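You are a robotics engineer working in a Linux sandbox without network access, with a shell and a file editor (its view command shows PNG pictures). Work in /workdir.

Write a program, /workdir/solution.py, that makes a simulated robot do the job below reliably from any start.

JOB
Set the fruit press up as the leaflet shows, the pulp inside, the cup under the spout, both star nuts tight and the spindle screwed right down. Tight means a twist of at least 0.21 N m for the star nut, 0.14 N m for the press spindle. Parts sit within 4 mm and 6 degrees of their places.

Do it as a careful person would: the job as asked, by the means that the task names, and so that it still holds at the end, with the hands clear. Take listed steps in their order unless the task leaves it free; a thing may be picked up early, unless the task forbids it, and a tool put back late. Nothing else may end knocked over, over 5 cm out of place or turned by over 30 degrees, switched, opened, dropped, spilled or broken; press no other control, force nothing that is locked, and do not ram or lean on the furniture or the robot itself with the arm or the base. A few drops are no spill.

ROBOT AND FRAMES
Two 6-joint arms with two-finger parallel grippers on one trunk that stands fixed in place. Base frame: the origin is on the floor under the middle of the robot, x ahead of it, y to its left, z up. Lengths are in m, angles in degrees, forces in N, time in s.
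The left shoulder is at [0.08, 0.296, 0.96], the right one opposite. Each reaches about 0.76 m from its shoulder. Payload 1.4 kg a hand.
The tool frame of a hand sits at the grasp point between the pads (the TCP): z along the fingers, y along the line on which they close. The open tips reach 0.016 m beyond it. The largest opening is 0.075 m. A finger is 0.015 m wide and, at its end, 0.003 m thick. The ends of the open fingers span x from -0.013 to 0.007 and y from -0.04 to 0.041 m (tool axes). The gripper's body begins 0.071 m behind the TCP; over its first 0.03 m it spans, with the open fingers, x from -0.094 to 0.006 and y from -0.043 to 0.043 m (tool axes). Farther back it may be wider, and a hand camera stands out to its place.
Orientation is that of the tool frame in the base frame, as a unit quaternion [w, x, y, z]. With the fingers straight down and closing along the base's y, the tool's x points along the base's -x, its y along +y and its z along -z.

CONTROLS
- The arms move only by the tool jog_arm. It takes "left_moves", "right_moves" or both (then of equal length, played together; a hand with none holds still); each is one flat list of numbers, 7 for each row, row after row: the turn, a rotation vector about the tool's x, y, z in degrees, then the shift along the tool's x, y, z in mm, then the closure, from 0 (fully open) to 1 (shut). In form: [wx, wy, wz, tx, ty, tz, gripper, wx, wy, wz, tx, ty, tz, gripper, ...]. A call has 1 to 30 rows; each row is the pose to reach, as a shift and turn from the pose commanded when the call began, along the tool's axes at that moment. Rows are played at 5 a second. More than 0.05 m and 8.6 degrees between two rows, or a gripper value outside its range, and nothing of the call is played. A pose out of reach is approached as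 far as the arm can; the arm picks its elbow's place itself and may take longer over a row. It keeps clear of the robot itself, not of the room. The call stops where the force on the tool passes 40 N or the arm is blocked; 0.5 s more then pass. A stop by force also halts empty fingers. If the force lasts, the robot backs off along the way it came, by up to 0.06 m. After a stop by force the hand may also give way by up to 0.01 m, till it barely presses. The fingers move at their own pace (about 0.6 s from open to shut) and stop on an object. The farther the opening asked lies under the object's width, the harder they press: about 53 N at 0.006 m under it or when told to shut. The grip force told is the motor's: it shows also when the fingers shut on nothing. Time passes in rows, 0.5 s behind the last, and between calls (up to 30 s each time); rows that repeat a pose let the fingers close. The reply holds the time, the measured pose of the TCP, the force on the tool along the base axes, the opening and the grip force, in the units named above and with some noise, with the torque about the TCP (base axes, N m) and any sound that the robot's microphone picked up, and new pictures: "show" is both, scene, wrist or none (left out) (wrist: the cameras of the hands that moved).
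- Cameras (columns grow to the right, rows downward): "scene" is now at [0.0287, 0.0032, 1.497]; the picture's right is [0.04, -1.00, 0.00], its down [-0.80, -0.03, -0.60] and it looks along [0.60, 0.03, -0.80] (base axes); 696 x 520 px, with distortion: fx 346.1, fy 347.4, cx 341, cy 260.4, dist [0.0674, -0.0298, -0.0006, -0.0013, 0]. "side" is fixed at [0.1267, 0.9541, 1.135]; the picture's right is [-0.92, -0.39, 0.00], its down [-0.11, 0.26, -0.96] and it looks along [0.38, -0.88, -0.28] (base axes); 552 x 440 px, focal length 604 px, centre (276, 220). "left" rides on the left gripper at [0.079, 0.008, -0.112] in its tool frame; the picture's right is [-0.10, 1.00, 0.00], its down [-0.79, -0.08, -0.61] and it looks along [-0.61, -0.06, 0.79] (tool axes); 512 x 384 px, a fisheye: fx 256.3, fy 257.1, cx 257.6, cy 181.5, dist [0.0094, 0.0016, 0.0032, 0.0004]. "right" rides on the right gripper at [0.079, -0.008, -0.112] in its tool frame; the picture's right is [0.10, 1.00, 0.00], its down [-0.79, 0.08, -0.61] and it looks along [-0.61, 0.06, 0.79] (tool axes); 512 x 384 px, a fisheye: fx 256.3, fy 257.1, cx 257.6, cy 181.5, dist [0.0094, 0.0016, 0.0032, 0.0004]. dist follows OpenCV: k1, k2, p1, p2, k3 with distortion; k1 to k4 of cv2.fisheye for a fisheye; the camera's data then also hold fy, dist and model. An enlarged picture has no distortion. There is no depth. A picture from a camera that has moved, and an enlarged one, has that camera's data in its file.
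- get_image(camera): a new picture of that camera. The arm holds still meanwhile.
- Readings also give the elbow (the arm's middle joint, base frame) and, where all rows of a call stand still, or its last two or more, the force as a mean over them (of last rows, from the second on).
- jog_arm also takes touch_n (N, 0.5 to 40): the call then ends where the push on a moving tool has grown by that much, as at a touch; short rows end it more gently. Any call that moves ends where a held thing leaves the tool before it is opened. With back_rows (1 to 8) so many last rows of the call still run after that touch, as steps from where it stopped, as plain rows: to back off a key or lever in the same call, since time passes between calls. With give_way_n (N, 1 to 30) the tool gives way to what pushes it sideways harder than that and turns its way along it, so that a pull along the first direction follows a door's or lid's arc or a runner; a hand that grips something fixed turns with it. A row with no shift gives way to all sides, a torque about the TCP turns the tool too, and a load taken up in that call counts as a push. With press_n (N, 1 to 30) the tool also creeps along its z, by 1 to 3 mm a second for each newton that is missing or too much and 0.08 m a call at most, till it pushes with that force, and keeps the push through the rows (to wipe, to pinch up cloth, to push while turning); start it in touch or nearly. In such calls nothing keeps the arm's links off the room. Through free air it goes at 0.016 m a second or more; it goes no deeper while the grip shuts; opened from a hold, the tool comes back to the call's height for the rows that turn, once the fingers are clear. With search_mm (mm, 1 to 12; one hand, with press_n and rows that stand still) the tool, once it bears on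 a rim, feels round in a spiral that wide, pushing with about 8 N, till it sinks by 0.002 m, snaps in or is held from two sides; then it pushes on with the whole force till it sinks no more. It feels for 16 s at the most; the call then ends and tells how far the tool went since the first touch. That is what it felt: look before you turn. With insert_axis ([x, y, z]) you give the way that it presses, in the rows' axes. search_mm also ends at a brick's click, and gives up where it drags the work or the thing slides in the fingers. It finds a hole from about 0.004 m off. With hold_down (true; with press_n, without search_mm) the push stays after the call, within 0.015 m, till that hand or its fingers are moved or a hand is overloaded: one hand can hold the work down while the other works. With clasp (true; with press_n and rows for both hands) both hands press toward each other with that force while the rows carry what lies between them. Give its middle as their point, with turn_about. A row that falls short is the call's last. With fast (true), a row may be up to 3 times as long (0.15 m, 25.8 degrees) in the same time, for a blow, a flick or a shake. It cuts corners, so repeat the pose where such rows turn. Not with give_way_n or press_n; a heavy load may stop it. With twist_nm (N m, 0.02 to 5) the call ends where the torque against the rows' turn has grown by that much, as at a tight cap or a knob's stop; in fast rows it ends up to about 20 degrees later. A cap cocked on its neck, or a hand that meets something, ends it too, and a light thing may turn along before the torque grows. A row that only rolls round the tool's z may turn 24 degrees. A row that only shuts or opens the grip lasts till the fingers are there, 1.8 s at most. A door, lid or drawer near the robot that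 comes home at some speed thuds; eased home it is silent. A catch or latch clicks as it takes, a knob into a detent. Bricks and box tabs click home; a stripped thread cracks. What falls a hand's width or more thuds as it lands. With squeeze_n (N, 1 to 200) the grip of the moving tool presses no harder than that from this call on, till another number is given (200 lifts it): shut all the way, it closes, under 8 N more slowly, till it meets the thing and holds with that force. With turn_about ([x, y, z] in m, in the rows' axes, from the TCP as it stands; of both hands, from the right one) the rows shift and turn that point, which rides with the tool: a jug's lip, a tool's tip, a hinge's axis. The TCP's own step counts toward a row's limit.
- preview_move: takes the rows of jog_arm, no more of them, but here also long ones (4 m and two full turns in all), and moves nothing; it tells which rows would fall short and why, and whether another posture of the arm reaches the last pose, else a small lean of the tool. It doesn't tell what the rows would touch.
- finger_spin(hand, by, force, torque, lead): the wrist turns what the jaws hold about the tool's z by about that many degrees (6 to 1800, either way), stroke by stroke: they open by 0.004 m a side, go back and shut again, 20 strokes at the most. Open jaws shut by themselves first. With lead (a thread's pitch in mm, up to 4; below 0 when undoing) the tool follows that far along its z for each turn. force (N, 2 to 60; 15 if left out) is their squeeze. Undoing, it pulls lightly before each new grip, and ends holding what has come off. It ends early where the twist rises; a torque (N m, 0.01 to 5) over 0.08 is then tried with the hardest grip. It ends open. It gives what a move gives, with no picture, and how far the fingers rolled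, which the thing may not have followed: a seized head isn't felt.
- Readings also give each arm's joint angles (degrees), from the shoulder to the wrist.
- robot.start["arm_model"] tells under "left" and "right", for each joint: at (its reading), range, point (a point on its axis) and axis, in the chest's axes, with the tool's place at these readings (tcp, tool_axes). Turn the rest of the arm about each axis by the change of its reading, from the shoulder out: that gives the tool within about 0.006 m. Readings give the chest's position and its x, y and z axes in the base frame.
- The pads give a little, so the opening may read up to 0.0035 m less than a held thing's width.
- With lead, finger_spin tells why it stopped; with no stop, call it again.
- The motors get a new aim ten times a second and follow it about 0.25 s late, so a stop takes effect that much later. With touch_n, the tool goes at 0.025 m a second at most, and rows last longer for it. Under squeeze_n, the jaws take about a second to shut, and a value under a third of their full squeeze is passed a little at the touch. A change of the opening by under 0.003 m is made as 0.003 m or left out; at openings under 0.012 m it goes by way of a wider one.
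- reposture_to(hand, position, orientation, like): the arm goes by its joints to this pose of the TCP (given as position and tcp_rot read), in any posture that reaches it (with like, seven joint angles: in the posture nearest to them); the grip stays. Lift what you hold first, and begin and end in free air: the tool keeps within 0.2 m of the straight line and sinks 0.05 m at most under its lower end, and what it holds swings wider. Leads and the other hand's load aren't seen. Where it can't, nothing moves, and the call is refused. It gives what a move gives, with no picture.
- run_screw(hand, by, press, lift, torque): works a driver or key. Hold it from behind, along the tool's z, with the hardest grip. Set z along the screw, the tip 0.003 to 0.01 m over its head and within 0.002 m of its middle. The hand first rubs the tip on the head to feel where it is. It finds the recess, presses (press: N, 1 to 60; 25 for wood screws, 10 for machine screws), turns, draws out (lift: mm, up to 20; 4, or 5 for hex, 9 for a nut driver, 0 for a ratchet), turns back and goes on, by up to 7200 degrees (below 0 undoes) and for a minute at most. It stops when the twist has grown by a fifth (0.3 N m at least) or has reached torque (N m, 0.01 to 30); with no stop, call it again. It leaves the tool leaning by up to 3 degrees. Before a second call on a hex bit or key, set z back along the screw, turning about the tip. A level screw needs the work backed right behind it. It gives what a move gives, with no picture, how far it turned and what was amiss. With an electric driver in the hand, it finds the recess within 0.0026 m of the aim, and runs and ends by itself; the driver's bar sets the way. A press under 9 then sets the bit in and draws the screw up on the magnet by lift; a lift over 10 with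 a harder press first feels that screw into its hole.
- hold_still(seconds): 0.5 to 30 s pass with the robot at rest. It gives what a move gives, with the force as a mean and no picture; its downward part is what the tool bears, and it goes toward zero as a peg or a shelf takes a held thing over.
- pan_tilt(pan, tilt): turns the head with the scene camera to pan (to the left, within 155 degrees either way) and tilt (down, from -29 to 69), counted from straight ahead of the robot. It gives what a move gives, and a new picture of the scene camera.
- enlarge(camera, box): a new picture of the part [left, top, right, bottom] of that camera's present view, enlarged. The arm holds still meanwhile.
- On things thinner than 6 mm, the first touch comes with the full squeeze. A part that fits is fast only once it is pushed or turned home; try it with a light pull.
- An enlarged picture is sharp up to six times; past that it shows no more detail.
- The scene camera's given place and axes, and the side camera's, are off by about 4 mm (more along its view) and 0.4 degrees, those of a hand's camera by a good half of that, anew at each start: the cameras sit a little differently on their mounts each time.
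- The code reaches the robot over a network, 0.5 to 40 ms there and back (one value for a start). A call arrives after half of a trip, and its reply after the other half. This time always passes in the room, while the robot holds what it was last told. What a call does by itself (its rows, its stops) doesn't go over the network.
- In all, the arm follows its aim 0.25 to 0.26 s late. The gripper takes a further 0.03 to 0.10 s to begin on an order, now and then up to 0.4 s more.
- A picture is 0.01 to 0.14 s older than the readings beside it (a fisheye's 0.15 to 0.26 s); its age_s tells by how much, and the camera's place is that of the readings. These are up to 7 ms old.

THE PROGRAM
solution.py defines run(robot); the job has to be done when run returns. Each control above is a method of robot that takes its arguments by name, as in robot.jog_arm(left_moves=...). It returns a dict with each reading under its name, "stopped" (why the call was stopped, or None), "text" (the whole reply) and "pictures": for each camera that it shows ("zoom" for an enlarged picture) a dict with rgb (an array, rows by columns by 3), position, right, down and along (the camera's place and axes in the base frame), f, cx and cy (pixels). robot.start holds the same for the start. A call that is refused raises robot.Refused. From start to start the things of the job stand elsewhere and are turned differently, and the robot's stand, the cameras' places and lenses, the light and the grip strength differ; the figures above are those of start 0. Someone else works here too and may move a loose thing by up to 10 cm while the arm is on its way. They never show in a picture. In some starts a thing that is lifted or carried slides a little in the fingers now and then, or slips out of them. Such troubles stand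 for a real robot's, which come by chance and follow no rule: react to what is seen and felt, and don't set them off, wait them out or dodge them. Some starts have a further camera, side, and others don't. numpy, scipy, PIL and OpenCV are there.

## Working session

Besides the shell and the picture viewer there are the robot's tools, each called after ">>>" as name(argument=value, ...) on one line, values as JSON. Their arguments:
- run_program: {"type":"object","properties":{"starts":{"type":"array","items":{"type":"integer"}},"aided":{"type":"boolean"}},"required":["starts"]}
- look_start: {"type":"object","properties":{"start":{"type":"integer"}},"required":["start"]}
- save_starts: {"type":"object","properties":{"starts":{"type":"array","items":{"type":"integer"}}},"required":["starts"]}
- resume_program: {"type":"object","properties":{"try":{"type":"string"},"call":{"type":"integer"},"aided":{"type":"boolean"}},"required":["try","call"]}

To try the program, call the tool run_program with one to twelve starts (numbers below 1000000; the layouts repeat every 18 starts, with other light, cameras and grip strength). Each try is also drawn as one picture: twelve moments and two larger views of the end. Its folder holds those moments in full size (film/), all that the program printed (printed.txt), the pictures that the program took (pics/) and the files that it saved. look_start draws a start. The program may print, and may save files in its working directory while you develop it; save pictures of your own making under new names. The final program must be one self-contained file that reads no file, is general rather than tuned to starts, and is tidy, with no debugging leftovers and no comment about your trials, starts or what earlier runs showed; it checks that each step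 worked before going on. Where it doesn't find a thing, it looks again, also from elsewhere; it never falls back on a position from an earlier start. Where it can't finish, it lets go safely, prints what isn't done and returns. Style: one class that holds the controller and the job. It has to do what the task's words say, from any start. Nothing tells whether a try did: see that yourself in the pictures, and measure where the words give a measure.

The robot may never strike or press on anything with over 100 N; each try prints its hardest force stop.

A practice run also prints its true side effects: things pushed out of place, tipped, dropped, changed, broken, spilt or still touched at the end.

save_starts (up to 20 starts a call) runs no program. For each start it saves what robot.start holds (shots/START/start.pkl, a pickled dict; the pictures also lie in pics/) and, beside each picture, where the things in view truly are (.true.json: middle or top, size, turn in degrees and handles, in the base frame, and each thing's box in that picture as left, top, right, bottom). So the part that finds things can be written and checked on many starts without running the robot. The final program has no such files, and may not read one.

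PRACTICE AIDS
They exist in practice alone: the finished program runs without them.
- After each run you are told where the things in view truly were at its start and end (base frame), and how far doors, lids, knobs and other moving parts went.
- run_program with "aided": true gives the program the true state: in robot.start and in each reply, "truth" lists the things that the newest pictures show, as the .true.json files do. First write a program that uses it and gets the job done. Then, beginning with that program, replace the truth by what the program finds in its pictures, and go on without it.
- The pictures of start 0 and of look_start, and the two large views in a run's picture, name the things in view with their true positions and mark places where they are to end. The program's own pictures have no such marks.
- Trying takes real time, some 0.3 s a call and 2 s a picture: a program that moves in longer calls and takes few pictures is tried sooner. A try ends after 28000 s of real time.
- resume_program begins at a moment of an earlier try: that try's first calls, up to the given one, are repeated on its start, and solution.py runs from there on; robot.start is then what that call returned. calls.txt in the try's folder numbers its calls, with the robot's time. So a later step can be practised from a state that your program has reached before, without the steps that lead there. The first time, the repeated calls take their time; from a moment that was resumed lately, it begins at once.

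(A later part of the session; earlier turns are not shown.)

```bash
cd /workdir && cat src/c_parts.py
```

```text
# ---------------------------------------------------------------- the parts (mm)

POST_Y, POST_SHOULDER, STUD_TOP = 86.4, 168.0, 197.0
RING_TOP, SLOT_RADIUS, WELL_FLOOR = 69.3, 50.7, 52.0
STAVE_WIDTH, STAVE_THICKNESS, STAVE_LENGTH = 24.0, 9.0, 90.0
RACK_POCKETS = [shift(x, y, 6) for y in (-26, 26) for x in (-72, -36, 0, 36, 72)]
RACK_TOP, BLOCK_TOP = 25.0, 48.0
SPINDLE_THREAD, SPINDLE_COLLAR, KNOB_BOTTOM, KNOB_TOP, KNOB_RADIUS = 41.7, 56.6, 68.5, 83.6, 26.5


def base_shape():
    foot = [(-74, -60), (-46, -104), (46, -104), (134, -34), (134, 34), (46, 104), (-46, 104), (-74, 60)]
    edges = [slab(foot, 0, 4.6, RED, 6, 6), circle(72, 64.7, SHADE)[3:-2], circle(68, 64.7, LIGHT, (1, 0))[3:-2],
             circle(72, 47.3, LIGHT, (0, 1))[3:-2], outline(decagon(42.4), RING_TOP, LIGHT, -1, 2),
             outline(decagon(59.6), RING_TOP, LIGHT, 1, 2), outline(oblong(71.3, 74.3, -16, 16), 12.9, LIGHT, 1, 1)]
    edges += [outline(np.array(oblong(46, 55.5, -12.4, 12.4)) @ spun(2, 18 + 36 * k)[:2, :2].T, RING_TOP, LIGHT, -1, 2)
              for k in range(10)]
    solids = [prism(foot, 0, 4.6), tube(72, 47.3, WELL_FLOOR), tube(72, 47.3, 64.7, 68), tube(59.6, 47.3, RING_TOP, 44),
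              prism(oblong(60, 90, -10, 10), 47.3, 63), tube(24, 0, 47.3)]
    barrels = []
    for s in (1, -1):
        at, rail = (0, s * POST_Y), oblong(84, 124, s * 29 - 2, s * 29 + 2)
        edges += [circle(7, POST_SHOULDER, ANY, at=at)[::2], circle(3.3, STUD_TOP, ANY, at=at)[::2], outline(rail, 12.9, LIGHT, 1, 1)]
        barrels += [(*at, 7, 120, 160, ANY), (*at, 4, 176, 192, ANY)]
        solids += [tube(7, 0, POST_SHOULDER, 0, at), tube(4, 0, STUD_TOP, 0, at), tube(11, 0, 20, 0, at), prism(rail, 0, 12.9)]
    rim = np.vstack([np.linspace(a, b, 5)[:-1] for a, b, _ in sides(foot, 3)])
    return shape(edges, barrels, solids, [(RED, around(64, 62), rim * [0.92, 0.92, 1])], [rim * [1.09, 1.09, 1]], 360, 220)


def stave_shape():
    """The ends are chamfered."""
    section = oblong(-STAVE_WIDTH / 2, STAVE_WIDTH / 2, -STAVE_THICKNESS / 2, STAVE_THICKNESS / 2)
    edges, walls = [], sides(section, 0)
    for (a, b, n), (_, _, m) in zip(walls, walls[1:] + walls[:1]):
        edges.append(line(b + 3 * UP, b + (STAVE_LENGTH - 3) * UP, -n - m, WOOD, (n, m), 5))
        ends, bevel, step = np.array([a, b]) - np.outer([-1.8, 1.8], unit(b - a)), unit(n - UP), norm(b - a) ** 0.5 / 4.5
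        edges += [line(*(ends + 1.5 * UP), UP - n, WOOD, (n, bevel), step), line(*(ends - 1.5 * n), UP - n, WOOD, (bevel, -UP), step)]
        edges += [line(*(ends + STAVE_LENGTH * UP - 1.5 * d), -n - UP, ANY, step=norm(b - a) / 7) for d in (n, UP)]
    return shape(edges, [], [prism(section, 0.6, STAVE_LENGTH - 0.6)], [(WOOD, points([0, -8, 8], [0], [45, 8, 26, 64, 82]))],
                 [points([-19, 19], [0], [15, 45, 75]), points([0], [0], [-8, 98])], 180, 92, 0.45)


def rack_shape(filled):
    """The rack with a stave in each of the pockets listed."""
    body, stave = oblong(-96.2, 96.2, -46, 46), SHAPES["stave"]["edges"][::2]
    edges, solids = [slab(body, 0, RACK_TOP, BROWN, 3, 5)], [prism(body, 0, RACK_TOP)]
    inside = [(BROWN, points([-90, 90], [0, -38, 38], [20]), points([-54, -18, 18, 54], [-40, 40], [20]))]
    for k in filled:
        x, y, z = RACK_POCKETS[k][:3, 3] / MM
        edges.append(stave[stave[:, 2] > 0.02] + np.r_[RACK_POCKETS[k][:3, 3], np.zeros(13)])
        solids.append(prism(oblong(x - 12, x + 12, y - 4.5, y + 4.5), z, z + STAVE_LENGTH - 0.6))
        inside.append((WOOD, points([x], [y], [55, 88])))
    return shape(edges, [], solids, inside, [points([-110, 110], [-30, 0, 30], [12]), points([-70, 0, 70], [-58, 58], [12])], 360, 150)


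def spindle_shape():
    middle, neck = (KNOB_BOTTOM + KNOB_TOP) / 2, SPINDLE_COLLAR + 5.2
    out, lobe = around(1, 0, n=56), np.arange(56)[:, None] * 16 * math.pi / 56
    radius = KNOB_RADIUS - 1.83 * (1 + np.cos(lobe))
    along = unit(radius * np.cross(UP, out) + 8 * 1.83 * np.sin(lobe) * out)
    n = np.cross(along, UP)
    knob = []
    for z, cap in ((KNOB_BOTTOM, -UP), (KNOB_TOP, UP)):
        rim, bevel = radius * out + z * UP, unit(n + cap)
        knob += [edge_rows(rim - 1.4 * cap, along, -bevel, ANY, (n, bevel)), edge_rows(rim - 1.4 * n, along, -bevel, ANY, (bevel, cap))]
    return shape([*knob, circle(3.2, 0.3, ANY, cap=-1)[::2], circle(10, SPINDLE_COLLAR, ANY, cap=-1), circle(10, neck, ANY)],
                 [(0, 0, 5.15, 4, SPINDLE_THREAD, ANY), (0, 0, 9.6, neck + 1, KNOB_BOTTOM, DARK)],
                 [tube(5, 0.5, SPINDLE_COLLAR), tube(9.3, SPINDLE_COLLAR, KNOB_BOTTOM), tube(24.6, KNOB_BOTTOM + 1, KNOB_TOP - 1)],
                 [(DARK, points([0], [0], [middle]), around(19, KNOB_BOTTOM + 3), around(19, KNOB_TOP - 3))],
                 [points([0], [-34, 34], [middle]), points([0], [-26, 26], [KNOB_BOTTOM - 14, KNOB_TOP + 12])], 0, 88, 0.6, (0, 15, 30))


def nut_shape():
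    """A knob with a domed top, on a round hub that tells its size best."""
    out = around(1, 0, n=24)
    dome = [edge_rows(around(r, z, n=24), np.cross(UP, out), -UP, ANY, (unit(out * a + UP), unit(out * b + UP)))
            for r, z, a, b in ((4.1, 18.1, 0.08, 0.24), (8.2, 17.1, 0.24, 0.4))]
    return shape([circle(14.4, 15.4, ANY), circle(14.4, 15.4, DARK, cap=1), circle(12.3, 15.4, ANY), circle(14.3, 5.4, DARK, cap=-1),
                  circle(9.7, 0, DARK, cap=-1), *dome], [(0, 0, 14.4, 6.5, 14.5, DARK), *[(0, 0, 9.7, z, z + 3, DARK) for z in (0.2, 1, 1.8)]],
                 [tube(14.4, 5.4, 15.4), tube(9.7, 0, 15.4), tube(8, 0, 17.2)],
                 [(DARK, points([0], [0], [10]), around(11.5, 10, n=12))], [around(24, 9), around(31, 9)], 0, 23, 0.35)


def beam_shape():
    bar = oblong(-102, 102, -15, 15)
    edges = [slab(bar, 0, 16, RED, 5), circle(12, 24, WOOD), circle(6.1, 24, WOOD, (1, 0))]
    edges += [circle(4.4, 16, LIGHT, (1, 0), (s * POST_Y, 0)) for s in (1, -1)]
    return shape(edges, [], [prism(bar, 0, 16), tube(12, 0, 24)],
                 [(RED, points([-30, 30, -60, 60, -96, 96], [-10, 10], [14])), (WOOD, around(9, 24, n=4))],
                 [points([-80, -30, 30, 80], [-26, 26], [8]), points([-113, 113], [-8, 8], [8])], 180, 106)


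def block_shape():
    body = oblong(-28, 28, -28, 28)
    return shape([slab(body, 0, BLOCK_TOP, BROWN), circle(6.4, BLOCK_TOP, LIGHT, (1, 0))], [], [prism(body, 0, BLOCK_TOP)],
                 [(BROWN, points([-22, 22], [-22, 22], [BLOCK_TOP - 3, 4]), around(14, BLOCK_TOP, n=4))], [around(48, 26)], 90, 68)


SHAPES = {
    "base": base_shape(), "stave": stave_shape(), "spindle": spindle_shape(), "beam": beam_shape(), "block": block_shape(), "nut": nut_shape(),
    "strainer": shape([circle(40.9, 18, ANY), circle(37.8, 18, ANY), circle(41.4, 0, ANY, cap=-1), circle(32, 4, ANY)], [],
                      [tube(41.5, 0, 18, 37.5), tube(41.5, 0, 4)],
                      [(GREY, around(12, 4, n=6), around(26, 5), around(37, 12))], [around(53, 9)], 0, 46),
    "parcel": shape([circle(26.5, 53, ANY, cap=1), circle(25.5, 0, ANY, cap=-1)], [(0, 0, 29.3, 14, 44, ANY)], [tube(29.5, 0, 54)],
                    [(WOOD, points([0], [0], [54, 42]), around(23, 52), around(23, 4))], [around(50, 27)], 0, 62, 3.0),
    "hoop": shape([circle(62.5, 16, ANY), circle(47, 16, ANY), circle(62.5, 0, GREY, cap=-1), circle(47, 12.5, ANY)], [],
                  [tube(62.5, 0, 16, 58.5), tube(62.5, 12.5, 16, 47)],
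                  [(GREY, around(52, 16, n=18), around(59, 16, n=18))], [around(25, 8), around(74, 8)], 0, 66),
    "plate": shape([circle(44.5, 13, WOOD, cap=1), circle(44.5, 0, WOOD, cap=-1), circle(12.8, 34, ANY), circle(8.7, 34, ANY),
                    circle(12.8, 13, DARK, cap=-1)], [(0, 0, 12.8, 15, 32, DARK)], [tube(44.5, 0, 13), tube(12.8, 0, 34)],
                   [(WOOD, around(39, 12, n=16)), (DARK, around(6, 30, n=6))], [around(55, 6)], 0, 48),
    "cup": shape([circle(26, 38.6, ANY, cap=1), circle(23, 38.9, ANY), circle(25.7, 0.5, ANY, cap=-1), circle(23, 3, ANY)],
                 [(0, 0, 26, 4, 35, ANY)], [tube(26, 0, 39.4, 23), tube(26, 0, 3)],
                 [(SHADE, points([0], [0], [40]), around(9, 40, n=6), around(18, 40))], [around(44, 20)], 0, 48),
}
SHAPES["rack"] = rack_shape([])

# The least score, of 2 at best, at which a search believes in a thing; small dark or grey things have lookalikes.
BELIEF = {"cup": 1.55, "nut": 1.5, "stave": 1.35}
# A soft thing's edges are met more easily, so a fit has to meet more of them.
SOFTNESS = {"parcel": 0.27}


def kind_of(name):
    return name.rstrip("0123456789")


def on_side(height, length):
    return shift(z=height) @ spun(0, 90) @ shift(z=-length / 2)


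# How things lie on the table: the spindle on its knob, and on its tip unless it leans on something; others upright until they fall.
SPINDLE_SLOPE = math.degrees(math.atan2(KNOB_RADIUS - 4.9, KNOB_BOTTOM - 1.5))
RESTS = {"spindle": [spun(1, slope - 90) @ shift(KNOB_RADIUS, 0, -KNOB_BOTTOM - 1) for slope in (SPINDLE_SLOPE, 2)]}
FALLS = {"stave": [on_side(STAVE_THICKNESS / 2, STAVE_LENGTH)], "parcel": [on_side(29.3, 54)], "cup": [on_side(26, 39.4)]}
END_OVER_END = shift(z=STAVE_LENGTH) @ spun(0, 180)


# ---------------------------------------------------------------- how the parts are held and where they go

PAD = np.array([-2.0, 0.0, 10.0])


def grips(point, yaws, tilts, width, opening, cost=0.0, roll=0.0, wobble=(0.8, 2.5, 0.8)):
    """Ways to hold a thing with the pads' ends at a point of it.

    Each has the tool's frame in the thing's, the jaws' widths, and by how many degrees the thing may turn about the tool's axes.
    """
    return [{"pose": shift(*point) @ spun(0, roll) @ hand_frame((0, 0, 0), yaw, tilt) @ shift(*-PAD), "width": width,
             "opening": opening, "cost": cost + min(1.0, (tilt / 100) ** 2), "wobble": wobble} for yaw in yaws for tilt in tilts]


def wall_grips(radius, z, width, opening, cost=0.0, flare=0.0):
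    return [g for s in (1, -1) for g in grips((0, s * radius, z), [0], TILTS, width, opening, cost, -s * flare, (2.5, 2.5, 0.8))]


def stave_grips(z, yaw, width, opening, cost=0.0):
    return grips((0, 0, z), [yaw], TILTS, width, opening, cost, wobble=(0.6, 1.2, 0.8) if yaw else (0.35, 1.2, 0.35))


TILTS = range(-24, 73, 6)
GRIPS = {
    "strainer": wall_grips(38.3, 16.5, 7.5, 18, flare=10),
    "parcel": grips((0, 0, 34), [0], TILTS, 59, 75),
    "stave": stave_grips(72, 0, 9, 20) + stave_grips(79, 0, 9, 17, 0.3) + stave_grips(76, 90, 24, 30, 0.4) + stave_grips(86, 90, 24, 30, 0.8),
    "hoop": wall_grips(54.7, 13, 15.5, 32),
    "plate": grips((0, 0, 24), [0], TILTS, 25.5, 40),
    "beam": (grips((0, 0, 10.5), [0], TILTS, 30, 46) + [g for x in (25, -25) for g in grips((x, 0, 10.5), [0], TILTS, 30, 46, 0.3)]
             + grips((0, 0, 26), [60, 90, 120], TILTS, 24, 38, 1.5)),
    "nut": grips((0, 0, 12.5), [0], [*TILTS, -30, -36], 29, 45),
    "spindle": (grips((0, 0, 75), [0], [*range(-24, 127, 6), *range(-120, -24, 12)], 53, 68)
                + [dict(g, pose=g["pose"] @ spun(2, a), cost=2.0) for g in grips((-18.5, 0, 76), [0], [90], 15, 28) for a in (90, -90)]
                + [g for z in (22, 42) for g in grips((0, 0, z), [0], [*range(54, 163, 12), *range(-162, -53, 12)], 10, 24, 0.5)]),
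    "cup": grips((0, 0, 28), [0], TILTS, 52, 66) + wall_grips(24.5, 33, 3, 15, 0.5),
}
FALLEN_GRIPS = {"stave": grips((0, -4.5, 74), [90], range(42, 109, 6), 24, 38) + grips((0, 4.5, 74), [90], range(-72, -41, 6), 24, 38),
                "parcel": grips((0, 0, 34), [0], range(-72, 109, 6), 59, 75),
                "cup": grips((0, 0, 26), [0], range(-72, 109, 6), 52, 66)}
SQUEEZE = {"parcel": 6, "cup": 15, "strainer": 25}
WEIGHT = {"beam": 1.8, "parcel": 1.2, "spindle": 0.8, "hoop": 0.85, "plate": 0.55, "strainer": 0.5, "cup": 0.3, "stave": 0.2, "nut": 0.2}


def seat(pose, entry, play, approaches, drops=(0,), slide=0.0, rock=0.0):
    """A part's place on the base.

    entry is the height over it where the part meets its guide (0 if it has none), and play the room that it has there. It comes by one
    of the approaches, each a list of shifts from its place, and may be let go at one of the heights drops. With slide
    it goes down so far out along x, and is then pushed in. While it feels for its guide it is turned to and fro by rock.
    """
    return {"pose": pose, "entry": entry, "play": play, "approaches": approaches, "drops": drops, "slide": slide, "rock": rock}


def from_above(height):
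    return [[(0, 0, height)]]


SLOT_FLOOR, PULP_FLOOR, BUSH_TOP = WELL_FLOOR, WELL_FLOOR + 4, POST_SHOULDER + 24
SLOTS = [seat(spun(2, 36 * k - 72) @ shift(0, SLOT_RADIUS, SLOT_FLOOR), RING_TOP - SLOT_FLOOR, 0.6,
              [[(0, 28, 36), (0, 0, 27)], [(0, 0, 100)]], (0, 6, 11), rock=3.0) for k in range(10)]
STUDS = [seat(shift(0, s * POST_Y, STUD_TOP - 6), 6, 0.7, from_above(25)) for s in (1, -1)]
SEATS = {
    "strainer": seat(shift(z=WELL_FLOOR), RING_TOP - WELL_FLOOR, 0.6, from_above(35), (10, 12.5)),
    "parcel": seat(shift(z=PULP_FLOOR), 0, 1.0, [[(0, 0, 35), (0, 0, 16)]], (3,)),
    "hoop": seat(shift(z=SLOT_FLOOR + STAVE_LENGTH - 12.5), 12.5, 0.7, from_above(30), (7,)),
    "plate": seat(shift(z=PULP_FLOOR + 54), SLOT_FLOOR + STAVE_LENGTH + 3.5 - PULP_FLOOR - 54, 0.7, from_above(54), (0, 6)),
    "beam": seat(shift(z=POST_SHOULDER) @ spun(2, 90), STUD_TOP - POST_SHOULDER, 0.5, from_above(44), (0, 8), rock=1.0),
    "spindle": seat(shift(z=BUSH_TOP - SPINDLE_THREAD), SPINDLE_THREAD, 0.7, from_above(62), (0, 10)),
    "cup": seat(shift(100.5, 0, 4.6), 8.3, 1.0, [[(42, 0, 30)]], slide=27),
}
# Drawn by one post, the press turns about a point so far toward the other one; this is how far it is turned at a time.
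SWIVEL_PIVOT, SWIVEL = 65.0, 28.0
# The height at which a screwed part is right down, its pitch, and the twist that it is given (N m).
THREADS = {"nut": (POST_SHOULDER + 16, 1.25, 0.35), "spindle": (BUSH_TOP - SPINDLE_COLLAR, 2.0, 0.265)}
```

```bash
cd /workdir && cat src/d_pictures.py
```

```text
# ---------------------------------------------------------------- pictures
# A picture is the robot's dict with one more entry: "frame", the camera's calibrated place.

GRID = 0.004
GRAZING = 0.12
INDEPENDENT_EDGES = 30


def camera_frame(pic):
    R = np.array([pic["right"], pic["down"], pic["along"]], float).T
    return frame(pic["position"], Rotation.from_matrix(R).as_matrix())


def pixels(pic, P):
    C = apply(inv(pic["frame"]), P)
    z = np.maximum(C[..., 2], 1e-3)
    x, y = C[..., 0] / z, C[..., 1] / z
    k = pic.get("dist")
    if k is not None and pic.get("model") == "fisheye":
        r = np.hypot(x, y) + 1e-9
        t = np.arctan(r)
        s = t * (1 + k[0] * t ** 2 + k[1] * t ** 4 + k[2] * t ** 6 + k[3] * t ** 8) / r
        x, y = x * s, y * s
    elif k is not None:
        q = np.minimum(x * x + y * y, 2.5)
        s = 1 + k[0] * q + k[1] * q * q + k[4] * q ** 3
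        x, y = x * s + 2 * k[2] * x * y + k[3] * (q + 2 * x * x), y * s + k[2] * (q + 2 * y * y) + 2 * k[3] * x * y
    return np.stack([pic["cx"] + pic["f"] * x, pic["cy"] + pic.get("fy", pic["f"]) * y], -1)


def in_picture(pic, U, margin=3):
    h, w = pic["rgb"].shape[:2]
    return (U[..., 0] > margin) & (U[..., 0] < w - margin) & (U[..., 1] > margin) & (U[..., 1] < h - margin)


def sample(image, U):
    U = U.astype(np.float32) - 0.5
    return cv2.remap(image, U[..., 0], U[..., 1], cv2.INTER_LINEAR, borderMode=cv2.BORDER_REPLICATE)


def smoothed(pic, sigma):
    if ("smooth", sigma) not in pic:
        pic["smooth", sigma] = cv2.GaussianBlur(pic["rgb"].astype(np.float32), (0, 0), sigma)
    return pic["smooth", sigma]


def colours(pic):
    """Each pixel's colour class, judged against the bare table around it (which is LIGHT)."""
    if "colours" not in pic:
        rgb = smoothed(pic, 0.7) + 4
        small = cv2.resize(rgb, None, fx=0.125, fy=0.125, interpolation=cv2.INTER_AREA)
        level = small.min(2)
        size = int(np.clip(0.018 * pic["f"] / (pic["frame"][2, 3] - 0.6), 11, 61)) | 1
        closed = cv2.morphologyEx(level, cv2.MORPH_CLOSE, np.ones((size, size), np.uint8))
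        bare = (level > 0.6 * small.max(2)) & (level > 0.9 * closed) & (level > 0.4 * np.percentile(level, 90))
        weight = bare.astype(np.float32)[..., None] + 1e-6
        sums = [cv2.GaussianBlur(a, (0, 0), size / 5) + 1e-3 * a.mean((0, 1)) for a in (small * weight, weight.repeat(3, 2))]
        r, g, b = cv2.split(rgb / cv2.resize(sums[0] / sums[1], rgb.shape[1::-1]))
        warm = r > 1.3 * b
        pic["colours"] = np.select([r > 1.9 * g, warm & (g > 1.32 * b), warm, np.maximum(r, b) < 0.47, (r < 0.86) | (b > 1.1 * r)],
                                   [RED, WOOD, BROWN, DARK, GREY], LIGHT).astype(np.uint8)
    return pic["colours"]


def colours_at(pic, P):
    """The colour classes at the points P; ANY outside the picture."""
    U = pixels(pic, P)
    seen = in_picture(pic, U, 1)
    U = np.where(seen[..., None], U, 0).astype(int)
    return np.where(seen, colours(pic)[U[..., 1], U[..., 0]], ANY)


def colour_match(pic, model, T, offsets=np.zeros((1, 3)), blockers=()):
    """How well the model's colours fit the picture at T, for each of the offsets: 1 at best. A hidden point counts half."""
    def likeness(colour, P, unseen):
        seen = unblocked(apply(T, P), pic["frame"][:3, 3], blockers)
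        return np.where(seen, LIKENESS[colour, colours_at(pic, apply(T, P) + offsets[:, None])], unseen)

    hits = np.hstack([likeness(colour, P, 0.5) for colour, P in model["inside"]])
    return hits.mean(1) - 0.5 * likeness(model["inside"][0][0], model["outside"], 0.0).mean(1)


def candidates(pic, model, rest, ground, others):
    """The frames where the model's colours fit best, for a thing that lies as rest does on one of the points ground.

    Colours tell little of the heading of a thing on its side, so it gets a candidate for each heading.
    """
    colour, anchor = model["inside"][0][0], apply(rest, model["inside"][0][1][0])
    ground = ground[LIKENESS[colour, colours_at(pic, ground + anchor[2] * UP)] > 0.45]
    ground = ground[unblocked(ground + anchor[2] * UP, pic["frame"][:3, 3], others)]
    period = model["period"] if lean(rest) < 1 else 360
    found, best = [], []
    for yaw in np.arange(0, period, 6 if model["radius"] > 0.1 else 10) if period else [0]:
        T = spun(2, yaw) @ frame(-anchor * [1, 1, 0]) @ rest
        score = colour_match(pic, model, T, ground)
        found += [(score[i], frame(ground[i]) @ T) for i in np.argsort(-score)[:12 if period else 1000] if score[i] > 0.4]
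    count, apart, turned = (14, 0.01, 0.3) if lean(rest) < 1 else (24, 0.04, 0.1)
    for score, T in sorted(found, key=lambda f: -f[0]):
        if len(best) < count and all(norm((T - B)[:3] @ np.r_[model["inside"][0][1][0], 1]) > apart or norm(rotvec(inv(B) @ T)) > turned for B in best):
            best.append(T)
    return best


def unblocked(P, eye, blockers):
    """Which of the points P are hidden from eye by none of the blockers (solids, frame, skin)."""
    keep = np.ones(len(P), bool)
    for solids, B, skin in blockers:
        keep[keep] = ~hidden(solids, apply(inv(B), P[keep]), apply(inv(B), eye), skin)
    return keep


def facing_edges(pic, model, T):
    """The edges of the model at T that would show if nothing else were there.

    A face seen at a grazing angle mirrors its surroundings, so it counts as out of view.
    """
    eye = apply(inv(T), pic["frame"][:3, 3])
    E = edges_from(model, eye)
    view = unit(eye - E[:, :3])
    along, first, second = ((view * E[:, k:k + 3]).sum(1) for k in (3, 10, 13))
    E = E[(((first > GRAZING) != (second > GRAZING)) | ~E[:, 10:].any(1)) & (np.abs(along) < 0.97)]
    return E[~hidden(model["solids"], E[:, :3] + 2 * MM * (E[:, 10:13] + E[:, 13:16]), eye)]


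def in_view(pic, E, T, blockers):
    E = E[in_picture(pic, pixels(pic, apply(T, E[:, :3])))]
    return E[unblocked(apply(T, E[:, :3]), pic["frame"][:3, 3], blockers)]


def edge_geometry(pic, E, T):
    """Pixels, picture normals, and how far each edge moves along its normal for a nudge of T."""
    P = apply(T, E[:, :3])
    U = pixels(pic, P)
    G = np.stack([(pixels(pic, P + 1e-5 * e) - U) * 1e5 for e in np.eye(3)], -1)
    t = unit(np.einsum("nij,nj->ni", G, E[:, 3:6] @ T[:3, :3].T))
    n = np.c_[-t[:, 1], t[:, 0]]
    n *= np.where(np.einsum("ni,nij,nj->n", n, G, E[:, 6:9] @ T[:3, :3].T) < 0, -1.0, 1.0)[:, None]
    G = np.einsum("ni,nij->nj", n, G)
    return U, n, np.c_[G, np.cross(P - T[:3, 3], G)]


def contrast(E, inner, outer):
    """How strongly each pair of colours (edge, place, colour) on the two sides speaks for its edge.

    Wood may be lit or in shade, so any step also counts for it as far as it leads to a yellower colour. The edges
    within the red press count for its own tints alone.
    """
    tint, step, level = E[:, 9].astype(int)[:, None], inner - outer, (inner + outer) / 2
    yellowing = (level[..., 2] * step[..., 1] - level[..., 1] * step[..., 2]) / (level[..., 1] + level[..., 2] + 30) ** 2
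    step = step / (level.max(2, keepdims=True) + 40)
    size, toward = 0.58 * np.linalg.norm(step, axis=2), (step * TINTS[tint]).sum(2)
    red = [(c[..., 0] > 1.5 * c[..., 1] + 8) & (c[..., 2] > 0.8 * c[..., 1]) for c in (inner, outer)]
    foreign = red[0] & np.isin(tint, (ANY, WOOD, DARK, GREY)) & (red[1] | (tint != ANY))
    return np.select([foreign, np.isin(tint, (ANY, SHADE)), tint == WOOD], [0, size, np.maximum(toward, np.minimum(size, 10 * yellowing))], toward)


def likely_frames(pic, model, prior, covariance, blockers, random, count):
    """Of many frames drawn around prior, those at which the model's edges meet the most contrast."""
    E = in_view(pic, facing_edges(pic, model, prior), prior, blockers)
    if len(E) < 12:
        return []
    E = E[::1 + len(E) // 160]
    n, P = edge_geometry(pic, E, prior)[1], apply(prior, E[:, :3])
    X = random.multivariate_normal(np.zeros(6), 1.5 * covariance, 900)
    moves = X[:, :3] + np.cross(X[:, 3:], (P - prior[:3, 3])[:, None])
    U = pixels(pic, P[:, None] + moves)
    width = float(np.clip(round(0.12 * np.einsum("ni,nsi->ns", n, U).std(1).mean()), 1, 6))
    a, b = (sample(smoothed(pic, 0.7 * width), U + s * width * n[:, None]) for s in (1, -1))
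    score = np.sqrt(contrast(E, a, b).clip(0, 0.15)).mean(0)
    best = []
    for i in np.argsort(-score)[:100]:
        if len(best) < count and all(np.abs(U[:, i] - U[:, k]).mean() > 1.5 * width for k in best):
            best.append(i)
    return [nudged(prior, X[i]) for i in best]


def find_edges(pic, E, U, n, reach):
    """Offset of the likeliest edge within reach pixels along each normal, and its strength (0 where there is none)."""
    stride = 1.0 if reach < 9 else 2.0 if reach < 24 else 3.0
    s = np.arange(-math.ceil(reach / stride) - 2, math.ceil(reach / stride) + 3) * stride
    image, t = smoothed(pic, 0.7 * stride), np.c_[-n[:, 1], n[:, 0]]
    V = sum(sample(image, (U + t * w * stride)[:, None] + n[:, None] * s[None, :, None]) for w in (-1.5, 0, 1.5)) / 3
    g = contrast(E, V[:, 2:], V[:, :-2])
    a, b, c, s = g[:, :-2], g[:, 1:-1], g[:, 2:], s[2:-2]
    merit = np.where((b >= a) & (b > c) & (b > 0.025), np.sqrt(b.clip(0, 0.35)) * np.exp(-0.8 * (s / reach) ** 2), 0)
    i, k = np.arange(len(E)), merit.argmax(1)
    a, b, c, found = a[i, k], b[i, k], c[i, k], merit[i, k] > 0
    return np.where(found, s[k] + stride * 0.5 * (a - c) / np.minimum(a - 2 * b + c, -1e-9), 0), np.where(found, b, 0)


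def fit_edges(pic, model, prior, covariance, blockers=(), start=None, reach=0.008):
    """Fits the model's edges to the picture, from start and searching reach metres wide at first.

    Gives the frame, the share of the edges in view that were met there, the merit (the share of all edges, with
    those out of view counted half), and the information that the edges hold on the frame's nudge.
    """
    T = prior if start is None else start
    scale = pic["f"] / norm(T[:3, 3] - pic["frame"][:3, 3])
    finest = max(2.0, model["rough"] * scale)
    stiffness = np.linalg.inv(covariance)
    for step, width in enumerate([*np.geomspace(max(min(reach * scale, 45), finest), finest, 7), finest]):
        if step % 2 == 0:
            facing = facing_edges(pic, model, T)
            E = in_view(pic, facing, T, blockers)
        if len(E) < 12:
            return {"frame": prior, "share": 0.0, "merit": 0.0, "information": np.zeros((6, 6))}
        U, n, J = edge_geometry(pic, E, T)
        d, strength = find_edges(pic, E, U, n, width)
        x, pull = np.zeros(6), stiffness @ gap_to(prior, T)
        for _ in range(4):
            w = np.sqrt(strength.clip(0, 0.2) / 0.2) / (1 + ((d - J @ x) / (0.3 * width)) ** 2) / (0.5 * width) ** 2
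            w *= min(1.0, INDEPENDENT_EDGES / len(E)) * (width / finest) ** 2
            H = J.T @ (J * w[:, None])
            x = np.linalg.solve(H + stiffness, J.T @ (w * d) - pull)
        T = nudged(T, x)
    share = float(np.mean((np.abs(d - J @ x) < 0.6 * finest) & (strength > 0)))
    return {"frame": T, "share": share, "merit": 0.5 + (share - 0.5) * len(E) / len(facing), "information": H}


def quality(fit):
    return (fit["share"] + 2 * fit["merit"]) / 3 if fit["share"] > 0.5 else fit["share"]


def best_fit(pic, model, prior, covariance, blockers, random):
    """Fits the model from prior and, unless that meets nearly all its edges, from other likely frames."""
    width = math.sqrt(np.trace(covariance[:3, :3]))
    fits = [fit_edges(pic, model, prior, covariance, blockers, reach=min(0.015, 0.001 + width))]
    for start in likely_frames(pic, model, prior, covariance, blockers, random, 5) if fits[0]["share"] < 0.88 else ():
        fits.append(fit_edges(pic, model, prior, covariance, blockers, start, 0.001 + 0.25 * width))
    gaps = np.array([gap_to(prior, fit["frame"]) for fit in fits])
    return fits[np.argmax([quality(fit) for fit in fits] - 0.0035 * (gaps * np.linalg.solve(covariance, gaps.T).T).sum(1))]


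def measured(pic, model, prior, covariance, blockers, random):
    """Fits a thing that is about at prior to the picture; the fit also tells what doubt is left.

    Its size in the picture tells its distance no better than the model is true.
    """
    ray = np.r_[prior[:3, 3] - pic["frame"][:3, 3], 0, 0, 0] * 0.6 * model["rough"] / model["radius"]
    wide = covariance + np.outer(ray, ray) + doubt(0, (0, 0, 8 * (len(model["phases"]) > 1)), prior)
    fits = {a: best_fit(pic, model, prior @ spun(2, a), wide, blockers, random) for a in model["phases"]}
    phase = max(fits, key=lambda a: quality(fits[a]))
    fit, gain = fits[phase], covariance @ np.linalg.inv(wide)
    left = covariance - gain @ covariance + gain @ np.linalg.inv(np.linalg.inv(wide) + fit["information"]) @ gain.T
    return dict(fit, frame=nudged(prior, gain @ gap_to(prior, fit["frame"] @ spun(2, -phase))), doubt=(left + left.T) / 2)


def patches_on(pic, height, classes, least):
    """A level grid of points, and the outlines (in grid steps) of the patches of these colours at least so wide on it."""
    X, Y = np.meshgrid(np.arange(0.16, 1.1, GRID), np.arange(-0.9, 0.9, GRID), indexing="ij")
    P = np.stack([X, Y, np.full(X.shape, height)], -1)
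    size = round(least / GRID)
    mask = cv2.morphologyEx(np.isin(colours_at(pic, P), classes).astype(np.uint8), cv2.MORPH_OPEN, np.ones((size, size), np.uint8))
    return P, cv2.findContours(mask, cv2.RETR_EXTERNAL, cv2.CHAIN_APPROX_SIMPLE)[0]


def table_top(pic, height):
    """A grid of points on the table: within the common outline of the large bare patches in the picture."""
    P, patches = patches_on(pic, height, [LIGHT], 0.036)
    large = [c for c in patches if cv2.contourArea(c) * GRID ** 2 > 0.06]
    inside = np.ones(P.shape[:2], np.uint8)
    if large:
        inside = cv2.fillConvexPoly(0 * inside, cv2.convexHull(np.vstack(large)), 1)
    return P[inside > 0]


def leaflet_shape(pic, base, blockers):
    """The standing leaflet as an obstacle: the room over the reddish drawings that show beyond the base."""
    P, patches = patches_on(pic, base[2, 3], [RED, BROWN], 0.008)
    spots = [P[c[:, 0, 1], c[:, 0, 0]] for c in patches if cv2.contourArea(c) * GRID ** 2 < 0.01]
    spots = [s for s in spots if s[:, 0].min() > base[0, 3] + 0.15 and np.abs(s[:, 1] - base[1, 3]).max() < 0.4
             and unblocked(s.mean(0)[None], pic["frame"][:3, 3], blockers)[0]]
    if len(spots) < 3:
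        return shape(radius=2000)
    near, wide = ((np.vstack(spots)[:, None] + around(r, 0))[..., :2].reshape(-1, 2) / MM for r in (0.04, 0.055))
    foot = pic["frame"][:2, 3] / MM
    wedge = [foot, *(foot + 3000 * unit(pick(wide - foot, key=heading)) for pick in (min, max))]
    corners = cv2.intersectConvexConvex(cv2.boxPoints(cv2.minAreaRect(np.float32(near))), np.float32(wedge))[1][:, 0]
    return shape(solids=[prism(cv2.convexHull(corners.round())[:, 0], 0, 300)], radius=2000)


def find_thing(pic, model, rests, ground, others, blockers, random):
    """Searches the picture for a thing that lies in one of the ways rests; gives (score, frame) for each likely place."""
    def on_table(T):
        return doubt((5, 5, 0.5), (0.3, 0.3, 6), lever=(T[:3, 3] - apply(T, model["inside"][0][1][0])) * [1, 1, 0])

    def scored(fit):
        return quality(fit) + colour_match(pic, model, fit["frame"], blockers=blockers)[0], fit["frame"]

    guesses = [guess for rest in rests for guess in candidates(pic, model, rest, ground, others)]
    found = sorted((scored(fit_edges(pic, model, T, on_table(T), blockers, reach=0.006)) for T in guesses), key=lambda f: -f[0])
    return found + [scored(measured(pic, model, T, on_table(T), blockers, random)) for score, T in found[:6] if score > 0.8 and lean(T) > 45]
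```

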